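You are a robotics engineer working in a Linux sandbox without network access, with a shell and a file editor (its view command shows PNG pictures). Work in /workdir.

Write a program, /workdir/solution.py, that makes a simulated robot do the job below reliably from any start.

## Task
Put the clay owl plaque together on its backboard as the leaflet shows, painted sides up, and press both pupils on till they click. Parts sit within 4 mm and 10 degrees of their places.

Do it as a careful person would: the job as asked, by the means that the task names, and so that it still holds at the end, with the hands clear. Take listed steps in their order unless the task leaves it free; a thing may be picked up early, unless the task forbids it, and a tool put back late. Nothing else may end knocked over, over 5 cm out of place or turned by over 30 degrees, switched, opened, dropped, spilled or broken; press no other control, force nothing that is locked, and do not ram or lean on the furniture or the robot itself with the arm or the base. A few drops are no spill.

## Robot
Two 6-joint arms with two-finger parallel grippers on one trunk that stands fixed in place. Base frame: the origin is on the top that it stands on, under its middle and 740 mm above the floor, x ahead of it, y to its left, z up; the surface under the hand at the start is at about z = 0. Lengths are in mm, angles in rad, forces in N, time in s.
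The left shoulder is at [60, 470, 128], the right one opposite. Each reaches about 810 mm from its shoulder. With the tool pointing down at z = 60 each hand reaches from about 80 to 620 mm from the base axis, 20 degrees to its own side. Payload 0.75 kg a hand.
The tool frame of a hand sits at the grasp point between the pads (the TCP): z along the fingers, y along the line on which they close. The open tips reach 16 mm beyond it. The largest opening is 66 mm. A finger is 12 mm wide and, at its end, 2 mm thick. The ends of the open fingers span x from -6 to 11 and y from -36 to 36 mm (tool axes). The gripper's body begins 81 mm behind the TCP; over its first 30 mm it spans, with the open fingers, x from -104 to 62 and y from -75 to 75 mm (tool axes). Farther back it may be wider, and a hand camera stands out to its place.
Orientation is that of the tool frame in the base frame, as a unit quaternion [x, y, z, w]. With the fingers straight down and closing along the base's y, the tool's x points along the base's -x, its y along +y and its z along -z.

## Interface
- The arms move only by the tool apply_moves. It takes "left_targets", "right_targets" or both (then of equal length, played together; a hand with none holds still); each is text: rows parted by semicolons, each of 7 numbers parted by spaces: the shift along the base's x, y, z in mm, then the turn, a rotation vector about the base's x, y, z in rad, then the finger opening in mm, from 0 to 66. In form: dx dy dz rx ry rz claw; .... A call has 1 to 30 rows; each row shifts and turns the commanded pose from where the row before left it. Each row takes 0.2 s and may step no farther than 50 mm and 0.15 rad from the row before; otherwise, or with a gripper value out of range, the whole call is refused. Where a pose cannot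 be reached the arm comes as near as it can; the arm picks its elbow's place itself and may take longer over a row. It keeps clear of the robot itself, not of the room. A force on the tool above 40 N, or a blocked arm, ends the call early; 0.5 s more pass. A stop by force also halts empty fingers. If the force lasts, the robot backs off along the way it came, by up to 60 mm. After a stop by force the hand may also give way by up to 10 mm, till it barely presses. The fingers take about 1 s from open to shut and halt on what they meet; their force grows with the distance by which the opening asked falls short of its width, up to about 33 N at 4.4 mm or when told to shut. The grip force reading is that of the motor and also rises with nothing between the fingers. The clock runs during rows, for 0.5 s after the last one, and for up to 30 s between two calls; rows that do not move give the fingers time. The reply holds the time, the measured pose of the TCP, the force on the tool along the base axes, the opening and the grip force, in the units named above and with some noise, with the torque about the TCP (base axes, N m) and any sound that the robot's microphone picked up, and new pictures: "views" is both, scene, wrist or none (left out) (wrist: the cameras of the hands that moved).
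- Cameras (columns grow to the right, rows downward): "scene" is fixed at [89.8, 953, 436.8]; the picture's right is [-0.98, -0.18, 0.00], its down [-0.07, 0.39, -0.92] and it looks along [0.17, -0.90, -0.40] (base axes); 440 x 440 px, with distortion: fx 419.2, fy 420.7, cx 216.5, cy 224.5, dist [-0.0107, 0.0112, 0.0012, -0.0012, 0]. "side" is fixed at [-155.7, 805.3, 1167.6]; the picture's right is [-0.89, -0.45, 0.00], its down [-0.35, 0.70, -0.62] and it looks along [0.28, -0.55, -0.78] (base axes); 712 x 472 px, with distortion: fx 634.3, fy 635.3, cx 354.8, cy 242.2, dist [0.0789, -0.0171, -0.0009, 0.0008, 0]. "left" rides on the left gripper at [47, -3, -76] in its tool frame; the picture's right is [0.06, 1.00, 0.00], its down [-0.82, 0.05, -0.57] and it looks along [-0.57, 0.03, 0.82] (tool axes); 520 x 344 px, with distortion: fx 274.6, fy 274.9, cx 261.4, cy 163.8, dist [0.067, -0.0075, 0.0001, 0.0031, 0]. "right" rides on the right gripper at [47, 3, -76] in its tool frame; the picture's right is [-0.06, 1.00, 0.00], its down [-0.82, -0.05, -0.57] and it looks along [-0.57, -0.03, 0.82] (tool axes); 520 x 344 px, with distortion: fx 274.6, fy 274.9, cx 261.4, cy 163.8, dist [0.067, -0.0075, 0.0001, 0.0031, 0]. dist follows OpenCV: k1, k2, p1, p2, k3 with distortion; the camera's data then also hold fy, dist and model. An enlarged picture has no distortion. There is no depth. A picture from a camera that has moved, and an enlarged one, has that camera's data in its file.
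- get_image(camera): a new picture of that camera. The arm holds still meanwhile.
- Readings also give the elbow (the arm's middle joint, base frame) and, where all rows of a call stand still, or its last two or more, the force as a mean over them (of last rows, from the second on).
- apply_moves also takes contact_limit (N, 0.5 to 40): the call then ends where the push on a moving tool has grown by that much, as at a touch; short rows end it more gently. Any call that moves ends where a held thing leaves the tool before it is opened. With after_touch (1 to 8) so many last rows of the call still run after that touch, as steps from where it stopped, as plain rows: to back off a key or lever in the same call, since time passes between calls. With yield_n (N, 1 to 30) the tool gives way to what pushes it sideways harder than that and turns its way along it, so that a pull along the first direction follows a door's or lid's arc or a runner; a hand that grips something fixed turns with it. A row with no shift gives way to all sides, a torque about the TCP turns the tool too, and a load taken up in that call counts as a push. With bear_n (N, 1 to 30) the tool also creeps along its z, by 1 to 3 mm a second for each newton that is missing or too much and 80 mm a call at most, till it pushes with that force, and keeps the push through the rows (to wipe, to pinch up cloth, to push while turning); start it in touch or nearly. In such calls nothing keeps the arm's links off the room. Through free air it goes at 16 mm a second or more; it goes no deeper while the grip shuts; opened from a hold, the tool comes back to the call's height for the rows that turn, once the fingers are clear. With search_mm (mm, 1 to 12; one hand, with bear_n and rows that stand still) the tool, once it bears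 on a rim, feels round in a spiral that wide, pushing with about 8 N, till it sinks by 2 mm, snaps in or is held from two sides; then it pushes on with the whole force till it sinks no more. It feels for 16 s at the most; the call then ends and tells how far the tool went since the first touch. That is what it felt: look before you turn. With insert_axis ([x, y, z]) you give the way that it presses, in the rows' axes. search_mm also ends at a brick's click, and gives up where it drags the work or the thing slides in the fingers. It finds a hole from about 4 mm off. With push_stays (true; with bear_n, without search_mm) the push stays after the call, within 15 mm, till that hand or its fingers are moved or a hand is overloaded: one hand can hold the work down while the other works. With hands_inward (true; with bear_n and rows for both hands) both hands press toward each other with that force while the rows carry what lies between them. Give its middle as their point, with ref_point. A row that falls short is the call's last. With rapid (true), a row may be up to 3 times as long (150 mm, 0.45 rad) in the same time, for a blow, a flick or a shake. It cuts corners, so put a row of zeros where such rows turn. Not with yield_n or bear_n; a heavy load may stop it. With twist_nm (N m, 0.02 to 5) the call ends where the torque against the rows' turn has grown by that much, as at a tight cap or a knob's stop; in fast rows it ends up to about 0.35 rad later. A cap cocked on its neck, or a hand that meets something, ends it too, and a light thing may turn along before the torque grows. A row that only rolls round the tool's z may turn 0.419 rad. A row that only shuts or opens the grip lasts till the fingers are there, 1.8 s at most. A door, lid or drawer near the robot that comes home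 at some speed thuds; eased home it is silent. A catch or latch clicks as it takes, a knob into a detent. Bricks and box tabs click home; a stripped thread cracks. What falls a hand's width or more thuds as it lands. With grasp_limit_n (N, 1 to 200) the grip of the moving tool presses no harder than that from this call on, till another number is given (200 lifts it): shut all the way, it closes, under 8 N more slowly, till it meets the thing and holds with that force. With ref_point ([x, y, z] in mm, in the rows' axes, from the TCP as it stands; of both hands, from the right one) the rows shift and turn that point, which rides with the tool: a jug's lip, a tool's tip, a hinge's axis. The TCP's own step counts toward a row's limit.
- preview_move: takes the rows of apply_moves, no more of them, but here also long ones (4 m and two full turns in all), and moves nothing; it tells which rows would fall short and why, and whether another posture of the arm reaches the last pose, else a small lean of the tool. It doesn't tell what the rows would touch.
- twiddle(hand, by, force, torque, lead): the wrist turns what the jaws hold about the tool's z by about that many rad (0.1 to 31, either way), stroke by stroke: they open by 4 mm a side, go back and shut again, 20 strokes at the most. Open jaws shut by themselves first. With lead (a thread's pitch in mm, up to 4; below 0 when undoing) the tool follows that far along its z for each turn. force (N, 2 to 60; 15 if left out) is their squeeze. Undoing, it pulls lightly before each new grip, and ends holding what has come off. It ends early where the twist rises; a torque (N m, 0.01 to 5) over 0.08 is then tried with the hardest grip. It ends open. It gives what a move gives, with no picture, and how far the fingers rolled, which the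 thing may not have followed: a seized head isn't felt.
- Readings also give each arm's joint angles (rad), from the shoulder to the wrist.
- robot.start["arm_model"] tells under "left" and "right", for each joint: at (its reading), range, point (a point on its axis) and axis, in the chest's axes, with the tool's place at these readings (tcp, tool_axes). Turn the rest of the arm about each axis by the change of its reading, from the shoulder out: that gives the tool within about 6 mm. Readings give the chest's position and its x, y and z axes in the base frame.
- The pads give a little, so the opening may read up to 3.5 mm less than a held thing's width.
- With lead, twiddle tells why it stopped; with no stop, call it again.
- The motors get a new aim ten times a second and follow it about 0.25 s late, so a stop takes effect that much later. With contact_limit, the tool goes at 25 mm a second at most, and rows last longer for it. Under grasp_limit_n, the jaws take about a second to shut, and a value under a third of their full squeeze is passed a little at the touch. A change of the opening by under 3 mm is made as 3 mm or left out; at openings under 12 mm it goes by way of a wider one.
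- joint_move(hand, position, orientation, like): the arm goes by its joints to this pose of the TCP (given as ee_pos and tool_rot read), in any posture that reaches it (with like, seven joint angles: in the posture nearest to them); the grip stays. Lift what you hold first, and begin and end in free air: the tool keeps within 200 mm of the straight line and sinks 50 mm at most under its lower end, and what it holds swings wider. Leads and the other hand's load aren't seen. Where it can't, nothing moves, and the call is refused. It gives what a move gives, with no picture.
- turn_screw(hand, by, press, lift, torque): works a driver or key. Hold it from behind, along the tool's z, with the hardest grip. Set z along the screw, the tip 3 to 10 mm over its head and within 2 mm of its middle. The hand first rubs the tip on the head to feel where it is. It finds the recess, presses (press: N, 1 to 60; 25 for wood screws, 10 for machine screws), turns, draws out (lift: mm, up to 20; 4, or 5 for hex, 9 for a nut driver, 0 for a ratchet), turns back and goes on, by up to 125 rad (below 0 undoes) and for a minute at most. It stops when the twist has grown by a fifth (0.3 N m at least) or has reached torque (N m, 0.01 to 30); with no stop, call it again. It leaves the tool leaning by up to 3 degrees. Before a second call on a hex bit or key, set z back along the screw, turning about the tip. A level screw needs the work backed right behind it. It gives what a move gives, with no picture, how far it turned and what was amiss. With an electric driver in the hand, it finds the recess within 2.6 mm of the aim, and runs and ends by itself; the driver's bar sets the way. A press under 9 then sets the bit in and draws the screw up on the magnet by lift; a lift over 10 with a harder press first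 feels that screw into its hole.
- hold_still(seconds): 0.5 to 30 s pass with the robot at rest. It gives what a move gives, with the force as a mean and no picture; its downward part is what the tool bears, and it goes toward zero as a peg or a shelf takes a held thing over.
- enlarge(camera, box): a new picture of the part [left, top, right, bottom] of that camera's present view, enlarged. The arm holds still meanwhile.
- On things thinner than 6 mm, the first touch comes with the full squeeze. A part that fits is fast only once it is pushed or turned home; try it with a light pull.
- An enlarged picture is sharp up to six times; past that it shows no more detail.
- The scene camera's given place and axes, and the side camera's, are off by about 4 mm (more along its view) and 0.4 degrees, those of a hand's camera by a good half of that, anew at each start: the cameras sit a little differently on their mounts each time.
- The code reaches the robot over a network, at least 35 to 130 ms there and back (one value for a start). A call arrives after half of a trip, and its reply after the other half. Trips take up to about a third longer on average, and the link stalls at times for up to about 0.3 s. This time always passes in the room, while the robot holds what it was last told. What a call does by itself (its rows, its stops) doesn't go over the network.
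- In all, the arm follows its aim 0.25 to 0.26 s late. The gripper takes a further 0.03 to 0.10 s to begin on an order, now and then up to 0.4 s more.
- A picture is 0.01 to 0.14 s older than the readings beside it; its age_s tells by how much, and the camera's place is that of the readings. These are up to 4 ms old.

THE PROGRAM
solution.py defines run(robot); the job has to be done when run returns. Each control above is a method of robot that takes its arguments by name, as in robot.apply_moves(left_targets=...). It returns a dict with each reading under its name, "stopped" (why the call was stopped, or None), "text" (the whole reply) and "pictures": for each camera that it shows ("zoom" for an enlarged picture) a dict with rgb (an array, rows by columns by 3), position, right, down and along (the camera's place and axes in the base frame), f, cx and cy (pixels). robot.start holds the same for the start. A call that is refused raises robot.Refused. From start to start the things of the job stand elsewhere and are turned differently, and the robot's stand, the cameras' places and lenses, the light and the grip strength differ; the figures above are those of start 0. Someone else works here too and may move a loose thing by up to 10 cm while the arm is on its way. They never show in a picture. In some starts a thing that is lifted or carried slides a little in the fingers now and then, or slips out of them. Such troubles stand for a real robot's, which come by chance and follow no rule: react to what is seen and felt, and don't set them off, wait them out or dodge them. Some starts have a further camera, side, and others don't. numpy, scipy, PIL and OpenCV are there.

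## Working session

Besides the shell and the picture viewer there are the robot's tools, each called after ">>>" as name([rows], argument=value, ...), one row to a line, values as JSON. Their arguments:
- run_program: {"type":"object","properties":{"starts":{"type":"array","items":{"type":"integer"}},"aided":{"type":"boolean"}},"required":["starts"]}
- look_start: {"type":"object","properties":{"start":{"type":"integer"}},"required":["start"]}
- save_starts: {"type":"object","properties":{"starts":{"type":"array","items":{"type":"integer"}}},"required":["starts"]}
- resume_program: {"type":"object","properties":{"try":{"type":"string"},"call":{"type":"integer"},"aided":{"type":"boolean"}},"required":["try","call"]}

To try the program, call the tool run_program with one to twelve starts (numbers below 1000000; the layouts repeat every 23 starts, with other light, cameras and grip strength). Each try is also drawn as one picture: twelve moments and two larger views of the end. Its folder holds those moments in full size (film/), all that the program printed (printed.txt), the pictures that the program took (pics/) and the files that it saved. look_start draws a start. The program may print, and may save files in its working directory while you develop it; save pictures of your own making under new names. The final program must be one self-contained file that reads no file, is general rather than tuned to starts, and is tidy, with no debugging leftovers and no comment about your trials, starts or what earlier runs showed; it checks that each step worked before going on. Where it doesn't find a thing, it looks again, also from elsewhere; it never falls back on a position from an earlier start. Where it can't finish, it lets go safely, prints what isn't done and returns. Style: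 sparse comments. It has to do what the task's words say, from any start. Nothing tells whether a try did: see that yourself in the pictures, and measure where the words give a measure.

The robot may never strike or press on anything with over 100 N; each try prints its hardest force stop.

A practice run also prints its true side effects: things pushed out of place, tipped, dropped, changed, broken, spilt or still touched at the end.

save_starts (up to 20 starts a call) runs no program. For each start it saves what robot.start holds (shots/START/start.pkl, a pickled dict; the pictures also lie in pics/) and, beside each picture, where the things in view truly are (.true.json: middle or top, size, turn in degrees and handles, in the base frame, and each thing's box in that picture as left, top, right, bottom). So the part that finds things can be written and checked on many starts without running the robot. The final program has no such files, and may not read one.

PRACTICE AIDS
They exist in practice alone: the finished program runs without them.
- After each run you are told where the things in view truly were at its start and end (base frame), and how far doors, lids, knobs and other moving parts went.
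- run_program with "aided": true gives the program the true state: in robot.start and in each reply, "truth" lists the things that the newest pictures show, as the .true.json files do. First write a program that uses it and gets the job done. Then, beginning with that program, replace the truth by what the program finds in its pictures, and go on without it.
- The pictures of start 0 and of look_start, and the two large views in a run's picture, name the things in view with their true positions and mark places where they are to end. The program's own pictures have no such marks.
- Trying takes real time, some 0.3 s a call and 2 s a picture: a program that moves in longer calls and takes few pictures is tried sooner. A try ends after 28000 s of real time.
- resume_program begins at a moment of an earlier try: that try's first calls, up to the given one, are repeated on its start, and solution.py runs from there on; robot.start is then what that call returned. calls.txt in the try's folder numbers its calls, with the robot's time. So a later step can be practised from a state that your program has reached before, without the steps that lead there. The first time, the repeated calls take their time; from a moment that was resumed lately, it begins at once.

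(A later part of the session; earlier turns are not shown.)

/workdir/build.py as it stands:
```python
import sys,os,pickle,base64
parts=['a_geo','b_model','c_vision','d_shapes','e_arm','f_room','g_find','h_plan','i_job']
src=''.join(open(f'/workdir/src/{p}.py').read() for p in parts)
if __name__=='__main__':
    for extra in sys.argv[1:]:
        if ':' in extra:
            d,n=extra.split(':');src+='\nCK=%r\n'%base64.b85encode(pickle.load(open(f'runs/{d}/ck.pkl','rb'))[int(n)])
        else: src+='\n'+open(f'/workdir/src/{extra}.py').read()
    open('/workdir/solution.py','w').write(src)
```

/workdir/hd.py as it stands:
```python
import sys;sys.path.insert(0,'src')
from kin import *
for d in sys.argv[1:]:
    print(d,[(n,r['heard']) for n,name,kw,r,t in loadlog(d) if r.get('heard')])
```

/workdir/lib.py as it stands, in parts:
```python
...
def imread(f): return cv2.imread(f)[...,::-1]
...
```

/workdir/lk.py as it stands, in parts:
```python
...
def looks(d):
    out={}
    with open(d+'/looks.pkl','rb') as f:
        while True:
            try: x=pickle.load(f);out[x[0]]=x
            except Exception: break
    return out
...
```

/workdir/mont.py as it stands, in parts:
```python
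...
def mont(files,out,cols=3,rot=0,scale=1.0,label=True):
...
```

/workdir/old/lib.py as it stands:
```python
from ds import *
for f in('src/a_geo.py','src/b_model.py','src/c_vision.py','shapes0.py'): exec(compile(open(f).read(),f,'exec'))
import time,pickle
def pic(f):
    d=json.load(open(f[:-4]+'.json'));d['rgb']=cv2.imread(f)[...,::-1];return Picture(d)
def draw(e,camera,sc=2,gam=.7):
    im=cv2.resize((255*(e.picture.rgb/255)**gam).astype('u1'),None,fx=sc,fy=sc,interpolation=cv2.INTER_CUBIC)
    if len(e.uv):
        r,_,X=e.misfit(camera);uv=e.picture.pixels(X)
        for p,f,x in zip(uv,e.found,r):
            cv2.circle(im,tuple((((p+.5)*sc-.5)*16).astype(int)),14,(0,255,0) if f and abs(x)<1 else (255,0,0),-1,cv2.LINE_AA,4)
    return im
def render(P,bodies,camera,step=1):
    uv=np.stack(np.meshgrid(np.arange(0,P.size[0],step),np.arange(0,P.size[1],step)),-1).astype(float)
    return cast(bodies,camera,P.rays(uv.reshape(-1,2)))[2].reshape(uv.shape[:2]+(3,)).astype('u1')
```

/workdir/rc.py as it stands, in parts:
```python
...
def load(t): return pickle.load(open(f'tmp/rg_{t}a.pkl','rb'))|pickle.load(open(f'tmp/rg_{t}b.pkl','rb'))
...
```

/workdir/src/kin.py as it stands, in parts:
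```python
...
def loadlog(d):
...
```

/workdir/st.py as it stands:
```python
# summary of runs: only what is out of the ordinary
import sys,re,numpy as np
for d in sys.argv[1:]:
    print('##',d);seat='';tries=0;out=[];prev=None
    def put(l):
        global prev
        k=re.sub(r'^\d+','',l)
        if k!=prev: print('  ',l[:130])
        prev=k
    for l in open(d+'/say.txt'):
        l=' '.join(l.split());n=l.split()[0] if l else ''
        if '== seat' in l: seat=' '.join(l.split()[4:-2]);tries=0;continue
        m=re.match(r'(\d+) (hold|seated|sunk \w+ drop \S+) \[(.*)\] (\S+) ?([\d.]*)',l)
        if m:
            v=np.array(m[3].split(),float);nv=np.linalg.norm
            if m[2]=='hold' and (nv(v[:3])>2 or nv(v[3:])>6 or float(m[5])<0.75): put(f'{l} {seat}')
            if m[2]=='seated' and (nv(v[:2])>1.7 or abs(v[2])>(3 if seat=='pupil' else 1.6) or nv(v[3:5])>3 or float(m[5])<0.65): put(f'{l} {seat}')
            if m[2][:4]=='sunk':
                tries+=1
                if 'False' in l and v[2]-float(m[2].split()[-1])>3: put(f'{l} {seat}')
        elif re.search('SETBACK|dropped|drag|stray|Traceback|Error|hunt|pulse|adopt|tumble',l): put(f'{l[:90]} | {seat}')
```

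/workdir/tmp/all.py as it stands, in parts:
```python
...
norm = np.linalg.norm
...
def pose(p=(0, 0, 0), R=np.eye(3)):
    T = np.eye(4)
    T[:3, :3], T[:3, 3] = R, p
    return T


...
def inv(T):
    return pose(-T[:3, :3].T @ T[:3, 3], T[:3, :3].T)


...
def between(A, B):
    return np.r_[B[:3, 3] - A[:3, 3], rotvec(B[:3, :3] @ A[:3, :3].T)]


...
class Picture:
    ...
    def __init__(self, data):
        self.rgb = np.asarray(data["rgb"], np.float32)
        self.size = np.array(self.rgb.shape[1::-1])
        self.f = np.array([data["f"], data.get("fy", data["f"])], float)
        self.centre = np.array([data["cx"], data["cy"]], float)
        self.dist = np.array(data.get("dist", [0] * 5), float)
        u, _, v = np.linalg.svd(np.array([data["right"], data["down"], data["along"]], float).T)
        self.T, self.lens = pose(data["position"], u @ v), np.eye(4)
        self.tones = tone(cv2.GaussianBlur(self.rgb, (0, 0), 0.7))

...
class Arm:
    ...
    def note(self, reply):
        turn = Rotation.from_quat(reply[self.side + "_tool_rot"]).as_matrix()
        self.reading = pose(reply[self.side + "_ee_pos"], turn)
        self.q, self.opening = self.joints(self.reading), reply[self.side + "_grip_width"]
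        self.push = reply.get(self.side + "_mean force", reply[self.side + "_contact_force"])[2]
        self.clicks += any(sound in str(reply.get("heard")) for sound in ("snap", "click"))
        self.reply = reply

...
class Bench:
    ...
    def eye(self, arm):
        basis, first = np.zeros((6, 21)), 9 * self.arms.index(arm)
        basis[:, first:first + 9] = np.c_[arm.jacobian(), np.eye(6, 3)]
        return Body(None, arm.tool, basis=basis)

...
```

View /workdir/tmp/a.png

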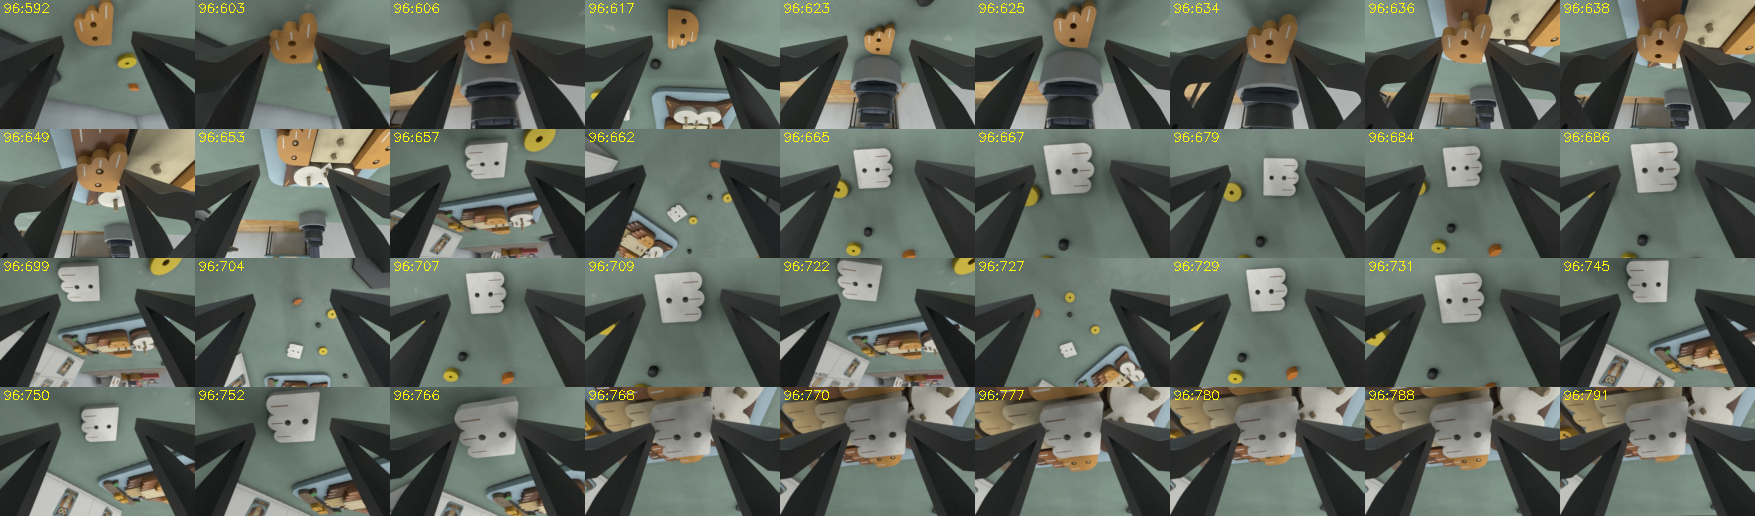

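```bash
cd /workdir && python3 - <<'E'
from lib import *
d='runs/044_start96';ims=[]
for n in (657,665,667,679,686,699,731,745,752):
    f=glob.glob(f'{d}/pics/{n}_*.png')[0];j=json.load(open(f[:-4]+'.json'));p,a,dn=(np.array(j[k]) for k in('position','along','down'))
    z=0.82*a-0.57*dn; x=-0.57*a-0.82*dn
    print(n,f.split('_')[-1],p-47*x+76*z,(z*100).round(),(x*100).round())
    im=imread(f).copy();cv2.putText(im,str(n),(4,14),0,.5,(255,255,0));ims.append(im)
mont(ims,'tmp/a.png',3)
E
awk '$1>=600 && $1<=700 {printf "%s:%.1f ", $1, $2-p} {p=$2}' runs/044_start96/calls.txt
```

```text
657 right.png [ 292.4 -181.    61.3] [  5.  27. -96.] [-18. -94. -27.]
665 right.png [ 312.9 -144.7   79.7] [  6.  10. -99.] [19. 97. 10.]
667 right.png [ 307.7 -149.4   47.1] [  6.  10. -99.] [19. 97. 11.]
679 right.png [ 301.9 -150.3   81.2] [  8.  27. -96.] [17. 94. 28.]
686 right.png [ 322.2 -162.8   50.5] [  7.  10. -99.] [26. 96. 11.]
699 right.png [ 308.8 -192.4   71.8] [ 10.  28. -95.] [-24. -92. -29.]
731 right.png [ 368.9 -181.7   50.4] [  9.   8. -99.] [45. 89. 11.]
745 right.png [ 356.5 -203.    76. ] [  9.   8. -99.] [-45. -88. -11.]
752 right.png [ 369.6 -203.4   45.5] [  8.   7. -99.] [-48. -87. -10.]
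600:4.0 601:0.8 602:1.9 603:1.0 604:2.0 605:3.4 606:0.8 607:7.3 608:2.3 609:0.8 610:2.4 611:0.8 612:1.7 613:1.2 614:1.2 615:1.2 616:1.2 617:1.2 618:1.8 619:0.8 620:1.2 621:2.2 622:1.9 623:0.8 624:1.2 625:1.0 626:1.8 627:1.9 628:0.8 629:2.4 630:0.8 631:1.5 632:1.2 633:1.2 634:1.2 635:1.2 636:1.2 637:1.8 638:0.8 639:1.2 640:2.2 641:6.7 642:0.8 643:1.7 644:1.0 645:2.0 646:3.0 647:0.8 648:7.1 649:1.1 650:0.7 651:2.5 652:0.8 653:1.6 654:1.1 655:1.3 656:1.2 657:1.2 658:1.2 659:1.8 660:0.8 661:1.2 662:2.2 663:6.7 664:0.8 665:1.7 666:1.0 667:2.0 668:3.0 669:0.8 670:6.6 671:0.8 672:2.3 673:0.8 674:1.5 675:1.2 676:1.2 677:1.2 678:1.2 679:1.2 680:1.2 681:1.2 682:1.8 683:0.9 684:1.6 685:2.2 686:6.8 687:0.8 688:1.5 689:1.0 690:2.0 691:1.9 692:0.8 693:2.8 694:0.8 695:1.7 696:1.2 697:1.2 698:1.2 699:1.2 700:1.2 
```

View /workdir/tmp/a.png

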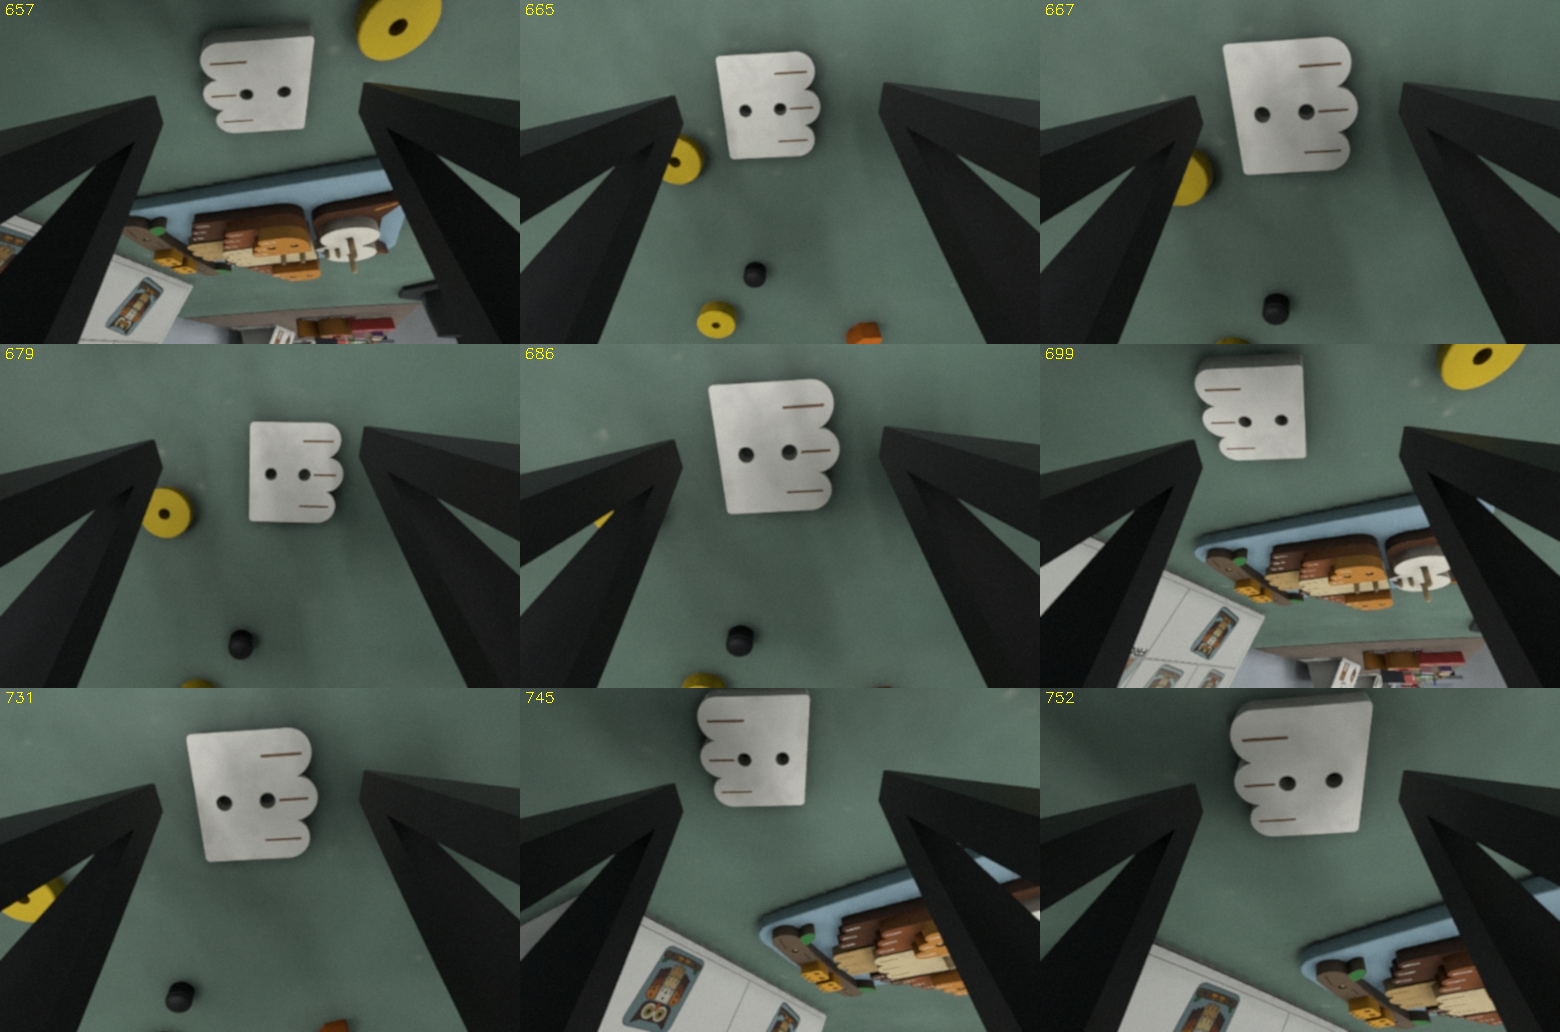

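```bash
cd /workdir && python3 - <<'E'
from lib import *
d='runs/044_start96'
for f in sorted(glob.glob(d+'/pics/*.json'),key=lambda f:int(f.split('/')[-1].split('_')[0])):
    n=int(f.split('/')[-1].split('_')[0])
    if 480<n<800:
        j=json.load(open(f));p,a,dn=(np.array(j[k]) for k in('position','along','down'));z=0.82*a-0.57*dn; x=-0.57*a-0.82*dn
        if 'right' in f: print(n,(p-47*x+76*z).round(),int(np.degrees(np.arccos(-z[2]/norm(z)))),end=' | ')
E
python3 build.py dev
```

```text
519 [ 380. -249.   79.] 5 | 521 [ 394. -241.   47.] 5 | 534 [ 394. -243.   43.] 4 | 537 [267.   1. 113.] 6 | 540 [270.  13.  83.] 5 | 552 [271.  10.  47.] 5 | 556 [271.   7.  97.] 5 | 589 [ 111. -252.   80.] 24 | 592 [ 137. -281.   57.] 24 | 603 [ 138. -288.   48.] 25 | 606 [112.  -8.  41.] 17 | 657 [ 292. -181.   61.] 15 | 662 [ 400. -296.  254.] 20 | 665 [ 313. -145.   80.] 6 | 667 [ 308. -149.   47.] 6 | 679 [ 302. -150.   81.] 16 | 684 [ 323. -158.   80.] 6 | 686 [ 322. -163.   51.] 6 | 699 [ 309. -192.   72.] 17 | 704 [ 330. -384.  264.] 21 | 707 [ 347. -168.   79.] 5 | 709 [ 346. -169.   49.] 6 | 722 [ 332. -199.   69.] 16 | 727 [ 196. -310.  261.] 18 | 729 [ 366. -185.   78.] 5 | 731 [ 369. -182.   50.] 6 | 745 [ 356. -203.   76.] 6 | 750 [ 357. -228.   76.] 6 | 752 [ 370. -203.   46.] 6 | 766 [ 368. -205.   40.] 5 | 768 [327.  19.  82.] 5 | 770 [329.  24.  71.] 4 | 777 [328.  25.  59.] 6 | 780 [328.  26.  70.] 6 | 788 [328.  27.  61.] 6 | 791 [328.  28.  75.] 6 | 
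```

>>> run_program(starts=[96])

```text
start 96: the program ran to its end; ended at 1945 s after 1188 calls; force stops 0; side effects: none; picture: runs/045_start96/film.png
truly, at the start (base frame, mm): plaque backboard middle [340.0, 41.0, 26.0], turned 90.0 degrees; long breast piece middle [219.0, 213.0, 5.0], turned -111.0 degrees; medium breast piece middle [417.0, 195.0, 5.0], turned -79.0 degrees; short breast piece middle [301.0, -146.0, 5.0], turned 78.0 degrees; long left wing middle [222.0, 465.0, 5.0], turned -79.0 degrees; medium left wing middle [258.0, 347.0, 5.0], turned -88.0 degrees; short left wing middle [75.0, 320.0, 5.0], turned -167.0 degrees; long right wing middle [76.0, -208.0, 5.0], turned 78.0 degrees; medium right wing middle [159.0, -111.0, 5.0], turned 78.0 degrees; short right wing middle [124.0, -288.0, 5.0], turned -131.0 degrees; owl head middle [529.0, 348.0, 5.0], turned -47.0 degrees; owl face middle [370.0, -234.0, 10.0], turned -173.0 degrees; owl beak middle [318.0, -347.0, 7.0], turned -67.0 degrees; eye ring middle [210.0, -299.0, 5.0], turned -75.0 degrees; eye ring middle [236.0, -161.0, 5.0], turned -99.0 degrees; clay branch middle [379.0, 368.0, 10.0], turned -83.0 degrees
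truly, at the end (base frame, mm): plaque backboard middle [340.0, 41.0, 26.0], turned 90.0 degrees; long breast piece middle [360.0, 42.0, 19.0], turned 92.0 degrees; medium breast piece middle [340.0, 40.0, 29.0], turned 90.0 degrees; short breast piece middle [321.0, 42.0, 39.0], turned 90.0 degrees; long left wing middle [350.0, -13.0, 19.0], turned 87.0 degrees; medium left wing middle [335.0, -12.0, 29.0], turned 89.0 degrees; short left wing middle [321.0, -11.0, 39.0], turned 90.0 degrees; long right wing middle [349.0, 95.0, 19.0], turned 94.0 degrees; medium right wing middle [334.0, 93.0, 29.0], turned 90.0 degrees; short right wing middle [321.0, 93.0, 39.0], turned 90.0 degrees; owl head middle [255.0, 41.0, 19.0], turned 90.0 degrees; owl face middle [265.0, 41.0, 34.0], turned 91.0 degrees; owl beak middle [280.0, 42.0, 41.0], turned 91.0 degrees; eye ring middle [261.0, 17.0, 39.0], turned 121.0 degrees; eye ring middle [261.0, 65.0, 39.0], turned 163.0 degrees; clay branch middle [434.0, 41.0, 24.0], turned 90.0 degrees
Stopped at pupil: it hasn't clicked
Not done: pupil
```

```bash
cd /workdir && python3 st.py runs/045_start96 | head -70; python3 hd.py runs/045_start96; grep " board " runs/045_start96/say.txt | cut -c1-160
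```

```text
## runs/045_start96
   56 hold [ -0.2 0.2 -5.2 -0.3 -14.4 -0.4] 174 0.99 long left wing
   126 sunk False drop 0.0 [ 1.3 -2. 29.6 -0.2 0. -0.1] 16.62 long right wing
   205 sunk False drop 0.4 [ 0.6 -0.6 7.6 -0.1 0.2 0. ] 16.68 branch
   215 sunk False drop 0.5 [ 0.7 0.1 7.1 -0.1 0.2 0. ] 12.21 branch
   384 SETBACK it lies otherwise than planned for | foot
   403 SETBACK the fingers didn't close on it as they should | foot
   439 SETBACK the fingers have landed on something | foot
   491 hold [ 2.4 -1.2 -0.1 0.7 0.2 -2.5] 190 0.98 face
   569 SETBACK it lies otherwise than planned for | short right wing
   611 SETBACK it isn't where it was | short breast piece
   627 SETBACK the fingers didn't close on it as they should | short breast piece
   632 SETBACK it isn't where it was | short breast piece
   648 SETBACK the fingers didn't close on it as they should | short breast piece
   653 SETBACK it isn't where it was | short breast piece
   713 SETBACK it lies otherwise than planned for | eye ring
   886 SETBACK it hasn't clicked | pupil
   994 SETBACK the hand won't settle over it | pupil
   1009 SETBACK it hasn't clicked | pupil
   1187 Traceback (most recent call last): | pupil
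runs/045_start96 [(833, 'snap')]
5   board [337.  38.] 1.0 [ 0.2 -0.  -0.  -1.3  0.4  0.3  0.5  0.1  0.2]
7   board [337.  39.] 1.0 [ 0.2 -0.  -0.1 -1.   0.8  1.1  0.4 -0.2  0. ]
9   board [337.  39.] 1.0 [ 0.2 -0.1 -0.1 -0.9  0.8  1.1  0.3  0.3 -0.1]
13   board [342.  45.] 0.98 [-0.9  0.1  0.2  4.6 -3.3  0.7 -0.  -3.  -1.8]
17   board [345.  47.] 0.98 [-1.1  0.1  0.5  4.4 -3.6 -0.2 -0.7 -4.  -0.6]
19   board [341.  47.] 0.87 [-0.6 -0.   1.3  4.4 -4.5  0.9  0.2 -5.7  0.8]
```

```bash
cd /workdir && cp old/final_044.py solution.py && cmp solution.py runs/044_start91/solution.py && echo same && sed -n '/^8[3-9][0-9] /p;/^9[0-9][0-9] /p;/^10[0-2][0-9] /p' runs/045_start96/say.txt | cut -c1-120 | awk '!/dome/ || ++n%4==0' | head -70
```

```text
same
834 == seat 18 pupil t 1424.0
834 pupil 0.2 right tilt 0 open 37.0 
838   look r []
840   look r []
844   approach 4 1.0 0.7
849   gripped 15.6 of 17 miss [0.1 0.1 1.2]
851   look r []
851   hold [-0.2 -0.2  0.1 -0.3  0.2 -0. ] 40 1.0
854   look r [('eye ring', 87, 0.77)]
854   hold [-0.   0.  -0.1  0.1  0.1 -0.1] 29 0.97
856   look r [('eye ring', 71, 0.66)]
856   hold [ 0.   0.  -0.  -0.6 -0.  -0.1] 33 1.0
858   approach 2 0.7 1.0
867   sunk False drop 0.0 [ 0.6  0.6  1.1  0.6 -0.5 -0. ] 11.6
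868   look r [('eye ring', 88, 0.77), ('eye ring', 71, 0.4)]
868   hold [-0.9 -0.1  0.2 -0.4  0.   0. ] 38 0.87
872   look r []
872   seated [ 0.1 -0.2  0.8 -0.1 -0.1 -0. ] 58 0.95
874   look r [('backboard', 191, 0.01), ('head', 160, 0.09), ('face', 165, 0.07), ('short lef', 80, 0.11), ('beak', 35, 
877   look r [('backboard', 62, 0.77), ('long brea', 27, 0.63), ('medium le', 43, 0.65), ('face', 109, 0.73), ('short br
880   approach 3 0.5 0.0
885   dome [ 0.  -0.8 -6.4] [-0.61, -2.73, 5.65] 7.0
886   SETBACK it hasn't clicked 
891   look r [('branch', 51, 0.71), ('medium br', 43, 0.74)]
894   look r [('long brea', 18, 0.78), ('medium le', 43, 0.65), ('eye ring', 73, 0.59), ('pupil', 33, 0.76)]
899   approach 5 0.4 -0.7
903   SETBACK it hasn't clicked 
908   look r [('branch', 92, 0.52), ('medium le', 68, 0.71), ('medium ri', 51, 0.75), ('eye ring', 76, 0.78)]
911   look r [('long brea', 19, 0.37), ('face', 113, 0.78), ('short bre', 42, 0.57), ('eye ring', 20, 0.75), ('eye ring'
917   approach 6 0.7 1.3
919   dome [ 0.5 -1.  -3.5] [-1.22, -2.5, 4.44] 7.3
921   SETBACK it hasn't clicked 
926   look r [('branch', 112, 0.58), ('medium le', 47, 0.7), ('medium ri', 50, 0.76), ('medium br', 49, 0.73)]
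929   look r [('face', 110, 0.72), ('eye ring', 77, 0.61), ('pupil', 32, 0.69)]
937   approach 8 0.3 -0.4
940   dome [-0.4 -1.1 -6.5] [-4.91, -11.42, 2.98] 7.5
941   SETBACK it hasn't clicked 
946   look r [('backboard', 177, 0.76), ('long righ', 45, 0.73), ('medium ri', 54, 0.76), ('foot', 43, 0.72)]
949   look r [('head', 77, 0.79), ('medium ri', 22, 0.77), ('face', 141, 0.73), ('short lef', 75, 0.67), ('beak', 28, 0.
957   approach 8 1.6 -1.2
962   SETBACK it hasn't clicked 
967   look r [('foot', 38, 0.79), ('eye ring', 75, 0.76)]
970   look r [('head', 128, 0.76), ('medium le', 49, 0.31), ('short lef', 83, 0.14), ('eye ring', 63, 0.35), ('eye ring'
974   approach 4 0.2 0.1
977   dome [ 0.2 -0.3  1.6] [6.26, 16.23, 3.9] 7.3
981   SETBACK it hasn't clicked 
986   look r [('head', 251, 0.69), ('face', 149, 0.79), ('eye ring', 83, 0.76)]
989   look r [('head', 215, 0.71), ('eye ring', 84, 0.79), ('eye ring', 78, 0.63), ('pupil', 39, 0.79)]
994   approach 5 2.0 -4.6
994   SETBACK the hand won't settle over it 
999   look r [('long righ', 29, 0.79), ('branch', 164, 0.79), ('head', 290, 0.68), ('medium ri', 33, 0.7), ('face', 173,
1002   look r [('medium ri', 20, 0.2), ('beak', 30, 0.5), ('eye ring', 85, 0.67)]
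1005   approach 3 0.6 1.0
1007   dome [ 0.6 -0.6 -2. ] [0.23, 1.11, 4.98] 7.3
1009   SETBACK it hasn't clicked 
1014   look r [('backboard', 102, 0.0), ('long brea', 17, 0.0), ('branch', 34, 0.0), ('head', 104, 0.02), ('medium ri', 
1017   look r [('medium br', 72, 0.76), ('face', 114, 0.8), ('eye ring', 79, 0.62)]
1022   approach 5 0.7 -0.4
1027   SETBACK it hasn't clicked 
```

>>> run_program(starts=[103])

```text
start 103: the program ran to its end; ended at 1164 s after 705 calls; force stops 0; side effects: none; picture: runs/046_start103/film.png
truly, at the start (base frame, mm): plaque backboard middle [307.0, -56.0, 26.0], turned -88.0 degrees; long breast piece middle [278.0, 97.0, 5.0], turned -90.0 degrees; medium breast piece middle [416.0, 98.0, 5.0], turned -86.0 degrees; short breast piece middle [347.0, -237.0, 5.0], turned -87.0 degrees; long left wing middle [116.0, 284.0, 5.0], turned 45.0 degrees; medium left wing middle [138.0, 110.0, 5.0], turned 36.0 degrees; short left wing middle [244.0, 175.0, 5.0], turned -2.0 degrees; long right wing middle [170.0, -232.0, 5.0], turned -120.0 degrees; medium right wing middle [215.0, -447.0, 5.0], turned -178.0 degrees; short right wing middle [198.0, -342.0, 5.0], turned 62.0 degrees; owl head middle [555.0, 296.0, 5.0], turned 173.0 degrees; owl face middle [457.0, -326.0, 10.0], turned -89.0 degrees; owl beak middle [500.0, -239.0, 7.0], turned 2.0 degrees; eye ring middle [402.0, -424.0, 5.0], turned -143.0 degrees; eye ring middle [591.0, -383.0, 5.0], turned 103.0 degrees; clay branch middle [319.0, 251.0, 10.0], turned -176.0 degrees
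truly, at the end (base frame, mm): plaque backboard middle [308.0, -56.0, 26.0], turned -89.0 degrees; long breast piece middle [288.0, -57.0, 19.0], turned -88.0 degrees; medium breast piece middle [307.0, -56.0, 29.0], turned -90.0 degrees; short breast piece middle [326.0, -56.0, 39.0], turned -89.0 degrees; long left wing middle [297.0, -2.0, 19.0], turned -92.0 degrees; medium left wing middle [312.0, -3.0, 29.0], turned -89.0 degrees; short left wing middle [325.0, -3.0, 39.0], turned -89.0 degrees; long right wing middle [299.0, -110.0, 19.0], turned -85.0 degrees; medium right wing middle [314.0, -109.0, 29.0], turned -86.0 degrees; short right wing middle [328.0, -108.0, 39.0], turned -89.0 degrees; owl head middle [392.0, -54.0, 19.0], turned -89.0 degrees; owl face middle [383.0, -54.0, 34.0], turned -89.0 degrees; owl beak middle [367.0, -54.0, 41.0], turned -89.0 degrees; eye ring middle [387.0, -77.0, 39.0], turned 135.0 degrees; eye ring middle [386.0, -30.0, 39.0], turned 122.0 degrees; clay branch middle [213.0, -59.0, 24.0], turned -89.0 degrees
The owl is put together and both pupils have clicked.
```

```bash
cd /workdir && cat > t26.py <<'E'
# lens corrections and the spread of the arms' estimated errors, per run
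from lk import *
for d in sys.argv[1:]:
    K=looks(d);L=loadlog(d);st=L[0][3];out=d[5:]
    for i,side in enumerate(('left','right')):
        ks=[k for k in K.values() if k[1]==side]
        P=st['pictures'][side];T=pose(P['position'],np.array([P['right'],P['down'],P['along']]).T)
        given=inv(pose(st[side+'_ee_pos'],Rotation.from_quat(st[side+'_tool_rot']).as_matrix()))@T
        c=between(np.eye(4),given@inv(ks[-1][2]))*[1,1,1,57,57,57]
        E=np.array([k[4][2][i] for k in ks])*np.r_[[57.3]*6,1,1,1]
        out+=f' | {side[0]} lens {c[:3].round(1)} f {P["f"]:.0f} sd {E.std(0)[[0,1,2,3,4,5]].round(1)} {E.std(0)[6:].max():.1f}'
    print(re.sub(r' +',' ',out) if (re:=__import__('re')) else '')
E
python3 t26.py runs/045_start96 runs/043_start8[0-5]; python3 - <<'E'
from lk import *
K=looks('runs/045_start96');L=loadlog('runs/045_start96')
ks=[k for k in K.values() if k[1]=='right']
for k,nx in list(zip(ks,ks[1:]))[::4]:
    tool=k[3]@inv(k[2]);b=[s for s in k[5] if s[3]=='board'][0]
    print(k[0],tool[:3,3].round(),'q',np.round(L[k[0]][3]['right_joint angles'],1)[[0,1,3,4,5,6]],'err',nx[4][2][1]*np.r_[[57.3]*6,1,1,1],b[4],round(b[5],2))
E
```

```text
045_start96 | l lens [0.4 0.3 0.3] f 275 sd [0.1 0. 0.1 0.1 0.1 0.1] 1.0 | r lens [ 0. 0. -0.] f 275 sd [0.2 0.3 0.7 0.2 0.7 0.5] 4.5
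043_start80 | l lens [-3.3 1.9 2.7] f 275 sd [0.1 0.1 0.2 0.1 0.2 0.1] 0.8 | r lens [ 2.6 1.9 -5.4] f 275 sd [0.1 0.1 0.1 0.1 0.1 0.1] 1.2
043_start81 | l lens [ 0.2 -1.6 2.3] f 275 sd [0.1 0.1 0.1 0.1 0.1 0.1] 0.9 | r lens [ 3.2 -1.8 -2.1] f 275 sd [0.1 0.1 0.1 0.1 0.1 0.2] 0.8
043_start82 | l lens [-1.7 0.7 1.9] f 275 sd [0.1 0.1 0.1 0.2 0.2 0.1] 1.6 | r lens [-1.1 -0.8 1.5] f 275 sd [0.1 0.1 0.1 0.1 0.1 0.1] 0.8
043_start83 | l lens [-2.1 0.5 2.8] f 275 sd [0.1 0.1 0.1 0.2 0.2 0.1] 0.9 | r lens [-2.1 2.4 0.1] f 275 sd [0.1 0.1 0.2 0.1 0.1 0.1] 0.8
043_start84 | l lens [ 0.2 -0.8 -2.3] f 275 sd [0.1 0.1 0.1 0.1 0.1 0.1] 0.8 | r lens [-4. -1.9 3.1] f 275 sd [0.1 0.1 0.1 0.1 0.2 0.1] 0.6
043_start85 | l lens [-1.1 -0.9 -2.7] f 275 sd [0. 0.1 0. 0.1 0.1 0.1] 1.1 | r lens [-1.5 0. 1.6] f 275 sd [0.1 0.1 0.1 0.1 0.1 0.1] 1.3
22 [ 330. -318.  236.] q [ 0.4 -0.2  1.8  0.2  1.5  1.9] err [-0.6 -0.   1.3  4.4 -4.5  0.9 -0.8 -6.1  1.1] 0 0.0
83 [  66. -208.   44.] q [ 1.6 -0.1  2.3 -0.1  1.   1.7] err [-0.5 -0.   1.1  4.5 -4.3  0.4 -1.5 -6.6  1. ] 0 0.0
354 [ 404. -311.   42.] q [0.3 0.1 2.2 0.7 0.7 1.7] err [-1.  -0.7  1.4  4.3 -3.8  0.2  0.4  0.2 -4.5] 0 0.0
377 [434.  31.  39.] q [ 1.1  0.9  0.8 -0.6  1.2 -1.9] err [-0.8 -0.8  0.8  4.7 -3.   0.7 -4.5 -0.5 -8.8] 189 1.0
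394 [497. -93.  81.] q [0.6 0.8 0.8 0.3 1.5 1.8] err [-0.8 -0.7  0.5  4.5 -2.9  0.7 -5.  -1.6 -9.5] 17 0.0
420 [491. -94.  37.] q [ 0.8  0.7  1.2 -0.3  1.   0.5] err [-0.9 -0.7  0.3  4.3 -3.1  0.8 -4.2 -1.6 -7.5] 92 0.06
491 [ 392. -234.   37.] q [ 0.6  0.3  1.8 -0.1  1.1  0.2] err [-0.8 -0.7  0.4  4.3 -2.8  0.8 -2.3 -0.8 -8.7] 0 0.0
511 [264.  14.  92.] q [ 1.2  0.7  1.  -0.1  1.5  2.5] err [-0.8 -1.   0.6  4.5 -2.6  0.6  0.6 -7.2 -8.7] 174 0.99
559 [132.  -3.  45.] q [ 1.4  0.4  1.7  0.   0.8 -0.2] err [-0.7 -0.6  0.2  4.5 -2.7  0.6  0.1 -8.6 -3.9] 41 0.78
632 [ 305. -165.   78.] q [0.8 0.1 2.  0.2 0.8 2.4] err [-0.7 -0.5  0.1  4.8 -2.7  0.7  0.9 -9.2 -4.9] 0 0.0
653 [ 307. -172.   67.] q [ 0.8  0.1  2.1  0.2  0.8 -0.8] err [-0.8 -0.1  0.2  4.7 -3.   0.6  2.9 -5.6 -5.6] 0 0.32
671 [ 309. -156.   35.] q [0.8 0.2 2.1 0.2 0.7 2.5] err [-0.8 -0.2  0.2  4.5 -3.   0.5  2.4 -5.2 -7.1] 0 0.0
686 [323.  38.  87.] q [1.  0.6 1.1 0.1 1.2 2.5] err [-0.7 -0.4  0.1  4.6 -2.7  1.  -0.3 -6.4 -7.3] 178 0.96
701 [266.  46.  82.] q [ 1.3  0.7  1.  -0.4  1.4 -1.8] err [-0.5 -0.6 -0.   4.8 -2.7  1.1 -3.1 -3.3 -8.7] 132 0.99
713 [ 243. -155.   81.] q [1.  0.2 1.8 0.  1.3 0.7] err [-0.4 -0.6 -0.   4.7 -2.5  1.1 -2.7 -2.6 -9.3] 206 0.39
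732 [268.  56.  78.] q [ 1.2  0.8  0.9 -0.   1.4  2.7] err [ -0.9  -0.5  -0.6   4.5  -2.    0.6  -3.2  -6.6 -10.6] 115 0.96
750 [ 214. -310.   82.] q [ 0.8 -0.3  2.4 -0.1  1.1 -1. ] err [-1.  -0.4 -0.7  4.5 -2.1  0.5 -5.1 -6.1 -9.1] 176 0.03
769 [265.  12.  75.] q [ 1.2  0.7  1.  -0.1  1.5  2.5] err [-1.3 -0.4 -0.8  4.7 -1.9  0.2 -4.4 -7.6 -9.7] 89 0.94
838 [ 244. -258.   75.] q [ 0.9 -0.1  2.2 -0.1  1.1  0.8] err [-1.3 -0.4 -0.8  4.6 -2.   0.2 -4.5 -7.7 -9.6] 0 0.0
856 [259.  22.  79.] q [ 1.2  0.7  1.  -0.1  1.5 -2.5] err [-1.  -0.3 -0.8  4.9 -1.8  0.5 -9.2 -4.4 -9.2] 148 0.93
877 [258.  16.  92.] q [ 1.2  0.7  1.  -0.1  1.5 -0.4] err [-1.  -0.3 -0.8  4.9 -1.8  0.6 -9.3 -4.7 -9.7] 62 0.77
911 [259.  13.  86.] q [ 1.2  0.7  1.  -0.1  1.5 -0.2] err [-0.8 -0.3 -0.8  4.9 -2.2  0.9 -6.9 -5.8 -8.6] 63 0.92
949 [258.  12.  85.] q [ 1.2  0.7  1.  -0.1  1.5  0.4] err [-0.8 -0.1 -0.9  4.7 -2.3  1.1 -3.9 -8.  -7.9] 147 1.0
989 [260.  13.  90.] q [ 1.2  0.7  1.  -0.1  1.5  0.9] err [ -0.8  -0.1  -0.9   4.6  -2.1   1.2  -2.  -10.2  -7.5] 103 0.97
1017 [265.   8.  89.] q [ 1.2  0.7  1.  -0.1  1.5 -0.7] err [ -0.7  -0.1  -0.9   4.7  -1.9   1.3  -0.7 -12.   -7.8] 65 0.92
1053 [267.   7.  86.] q [ 1.2  0.7  1.  -0.1  1.5 -0.4] err [ -0.6  -0.   -0.9   4.8  -2.2   1.5   1.4 -12.9  -6.8] 63 0.9
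1090 [265.   8.  87.] q [ 1.2  0.7  1.  -0.1  1.5  0.1] err [ -0.6   0.1  -0.9   4.6  -2.3   1.7   4.5 -14.1  -6. ] 105 0.97
1127 [268.   6.  86.] q [ 1.2  0.7  1.  -0.1  1.5  0.6] err [ -0.6   0.1  -0.9   4.5  -2.3   1.9   6.6 -16.2  -5.5] 114 1.0
1162 [270.   6.  92.] q [ 1.2  0.7  1.  -0.1  1.5  1.2] err [ -0.6   0.1  -0.9   4.5  -2.    2.    8.7 -18.4  -5.4] 104 0.95
```

```bash
cd /workdir && ls src old | head -80 && wc -l src/* && cat src/f_room.py
```

```text
old:
ba.py
final_034.py
final_037.py
final_038.py
final_044.py
lib.py
shapes0.py
sol_023.py
src
src_0101_1130
src_025
src_032
src_033
src_034
src_037
src_040pre
src_042

src:
a_geo.py
b_model.py
c_vision.py
cam0.py
d_shapes.py
dev.py
e_arm.py
f_room.py
g_find.py
h_plan.py
i_job.py
k0.py
kin.py
pv.py
t.py
th.py
x1.py
x2.py
x3.py
x4.py
x5.py
    98 src/a_geo.py
    50 src/b_model.py
   267 src/c_vision.py
    29 src/cam0.py
   204 src/d_shapes.py
    67 src/dev.py
   194 src/e_arm.py
   113 src/f_room.py
   263 src/g_find.py
   252 src/h_plan.py
   618 src/i_job.py
    27 src/k0.py
    37 src/kin.py
    19 src/pv.py
    20 src/t.py
    31 src/th.py
    10 src/x1.py
    20 src/x2.py
    17 src/x3.py
    14 src/x4.py
     1 src/x5.py
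  2351 total


# ---------------------------------------------------------------- what stands where

CELL = 1.5
GRID = np.stack(np.meshgrid(np.arange(0, 800, CELL), np.arange(-700, 620, CELL), indexing="ij"), -1)
ARM_DOUBT = np.r_[np.array([0.7, 0.7, 0.7, 3, 3, 3]) * DEG, 3, 3, 3]
ON_TABLE, ON_PEGS = spread(8, 0.1, 0.1, 6), spread(0.4, 0.03, 0.05, 1)
NEAR_SEAT, FREE = spread(1.5, 3, 3, 3), spread(4, 4, 6, 6)
FINGERS = finger_models()


class Piece(Body):
    def __init__(self, kind, T, own=ON_TABLE):
        super().__init__(kind.model, T, own)
        self.kind, self.merit, self.tries = kind, 0.0, 0

    @property
    def place(self):
        return apply(self.T, (*self.kind.centre, 5))[:2]


class Bench:
    """The arms' errors and the places of the board and the pieces, all refined by every picture."""

    def __init__(self, robot):
        self.arms = [Arm(robot, "left"), Arm(robot, "right")]
        self.doubt = np.diag(np.r_[ARM_DOUBT, ARM_DOUBT, 1, 1, 1] ** 2)
        self.board, self.loose, self.mounted = None, [], []

    @property
    def plaque(self):
        return [self.board] + self.mounted if self.board else []

    def hand(self, arm):
        half = (arm.opening + 1.5 * bool(arm.held)) / 2
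        fingers = [Body(model, pose((0, side * half, 0)), carried=True, measured=False)
                   for model, side in zip(FINGERS, (1, -1))]
        return fingers + ([arm.held] if arm.held else [])

    def calibrate(self, arm, picture):
        """Finds how the camera truly sits over the open fingers."""
        tips = Body(fingertips(arm.opening), np.eye(4), spread(3, 3, 0.3, 0.3), carried=True)
        fit(picture, Body(None, arm.tool), [tips], np.eye(1), (8, 4, 2.5, 2), 16)
        if tips.seen(0.75):
            arm.lens = picture.lens = inv(tips.T) @ arm.lens
            arm.calibrated = True
        picture.T = arm.tool @ arm.lens

    def loosen_board(self, shift, degrees):
        self.doubt[18:, 18:] += np.diag([shift, shift, degrees * DEG]) ** 2

    def eye(self, arm):
        basis, first = np.zeros((6, 21)), 9 * self.arms.index(arm)
        basis[:, first:first + 9] = np.c_[arm.jacobian(), np.eye(6, 3)]
        return Body(None, arm.tool, basis=basis)

    def with_board(self, point):
        return np.c_[np.zeros((6, 18)), np.eye(6, 2), np.r_[np.cross(UP, point - self.board.T[:3, 3]), UP]]

    def blur(self, arm, picture):
        """By how many pixels the board's expected place in a picture is in doubt."""
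        eye, point = self.eye(arm), picture.T[:3, 3] + picture.T[:3, 2] * picture.T[2, 3] / -picture.T[2, 2]
        moves = eye.basis[:3] + np.cross(eye.basis[3:].T, point - eye.T[:3, 3]).T - self.with_board(point)[:3]
        return np.sqrt(np.trace(moves @ self.doubt @ moves.T)) * picture.f[0] / norm(point - picture.T[:3, 3])

    def trial(self, arm, picture, bodies, slack=0.0):
        """Fits copies of the bodies, searching slack pixels farther than the doubt calls for."""
        copies = [copy.copy(b) for b in bodies]
        for body, original in zip(copies, bodies):
            if original in self.plaque:
                body.basis = self.with_board(body.T[:3, 3])
        picture.T = arm.tool @ arm.lens
        sweep = 2 * round(min(1.3 * self.blur(arm, picture) + slack / 2 + 2, 22))
        reaches = [r for r in (14, 8) if r < sweep / 2] + [5, 3, 2.5]
        step, doubt = fit(picture, self.eye(arm), copies, self.doubt, reaches, sweep)
        return dict(zip(bodies, copies)), step, doubt

    def accept(self, arm, picture, fitted, step, doubt):
        self.doubt = doubt
        for i, each in enumerate(self.arms):
            each.errors = each.errors + step[9 * i:9 * i + 9]
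        picture.T = arm.tool @ arm.lens
        for body, result in fitted.items():
            body.edges, body.support = result.edges, result.support
            if result.seen(0.5, 15) or body is self.board:
                body.T = result.T
            elif result.basis is not None:
                body.T = nudged(body.T, result.basis @ step)

    def drift(self, arm):
        """The errors change a little with the posture."""
        share = 0.012 + 0.06 * min(1, norm((arm.q - arm.last_look)[:5]))
        i = np.arange(9) + 9 * self.arms.index(arm)
        self.doubt[i, i] += (share * np.r_[np.array([1, 1, 1, 2, 2, 2]) * DEG, 12, 12, 12]) ** 2
        arm.last_look = arm.q

    def update(self, arm, picture, slack=0.0):
        """Refines everything from a picture; returns the things that it fails to show where they should be."""
        bodies, missing, supports = self.plaque + self.loose + self.hand(arm), [], {}
        for _ in range(2):
            fitted, step, doubt = self.trial(arm, picture, bodies, slack)
            absent = [b for b in bodies if fitted[b].edges >= 25 and fitted[b].support < 0.4]
            absent = [b for b in bodies if b in absent or b in self.mounted and self.board in absent]
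            if not absent:
                break
            missing += absent
            supports.update({b: min(fitted[b].support, 0.4) for b in absent})
            bodies = [b for b in bodies if b not in absent]
        self.accept(arm, picture, fitted, step, doubt)
        for body in missing:
            body.support = supports[body]
        return missing
```

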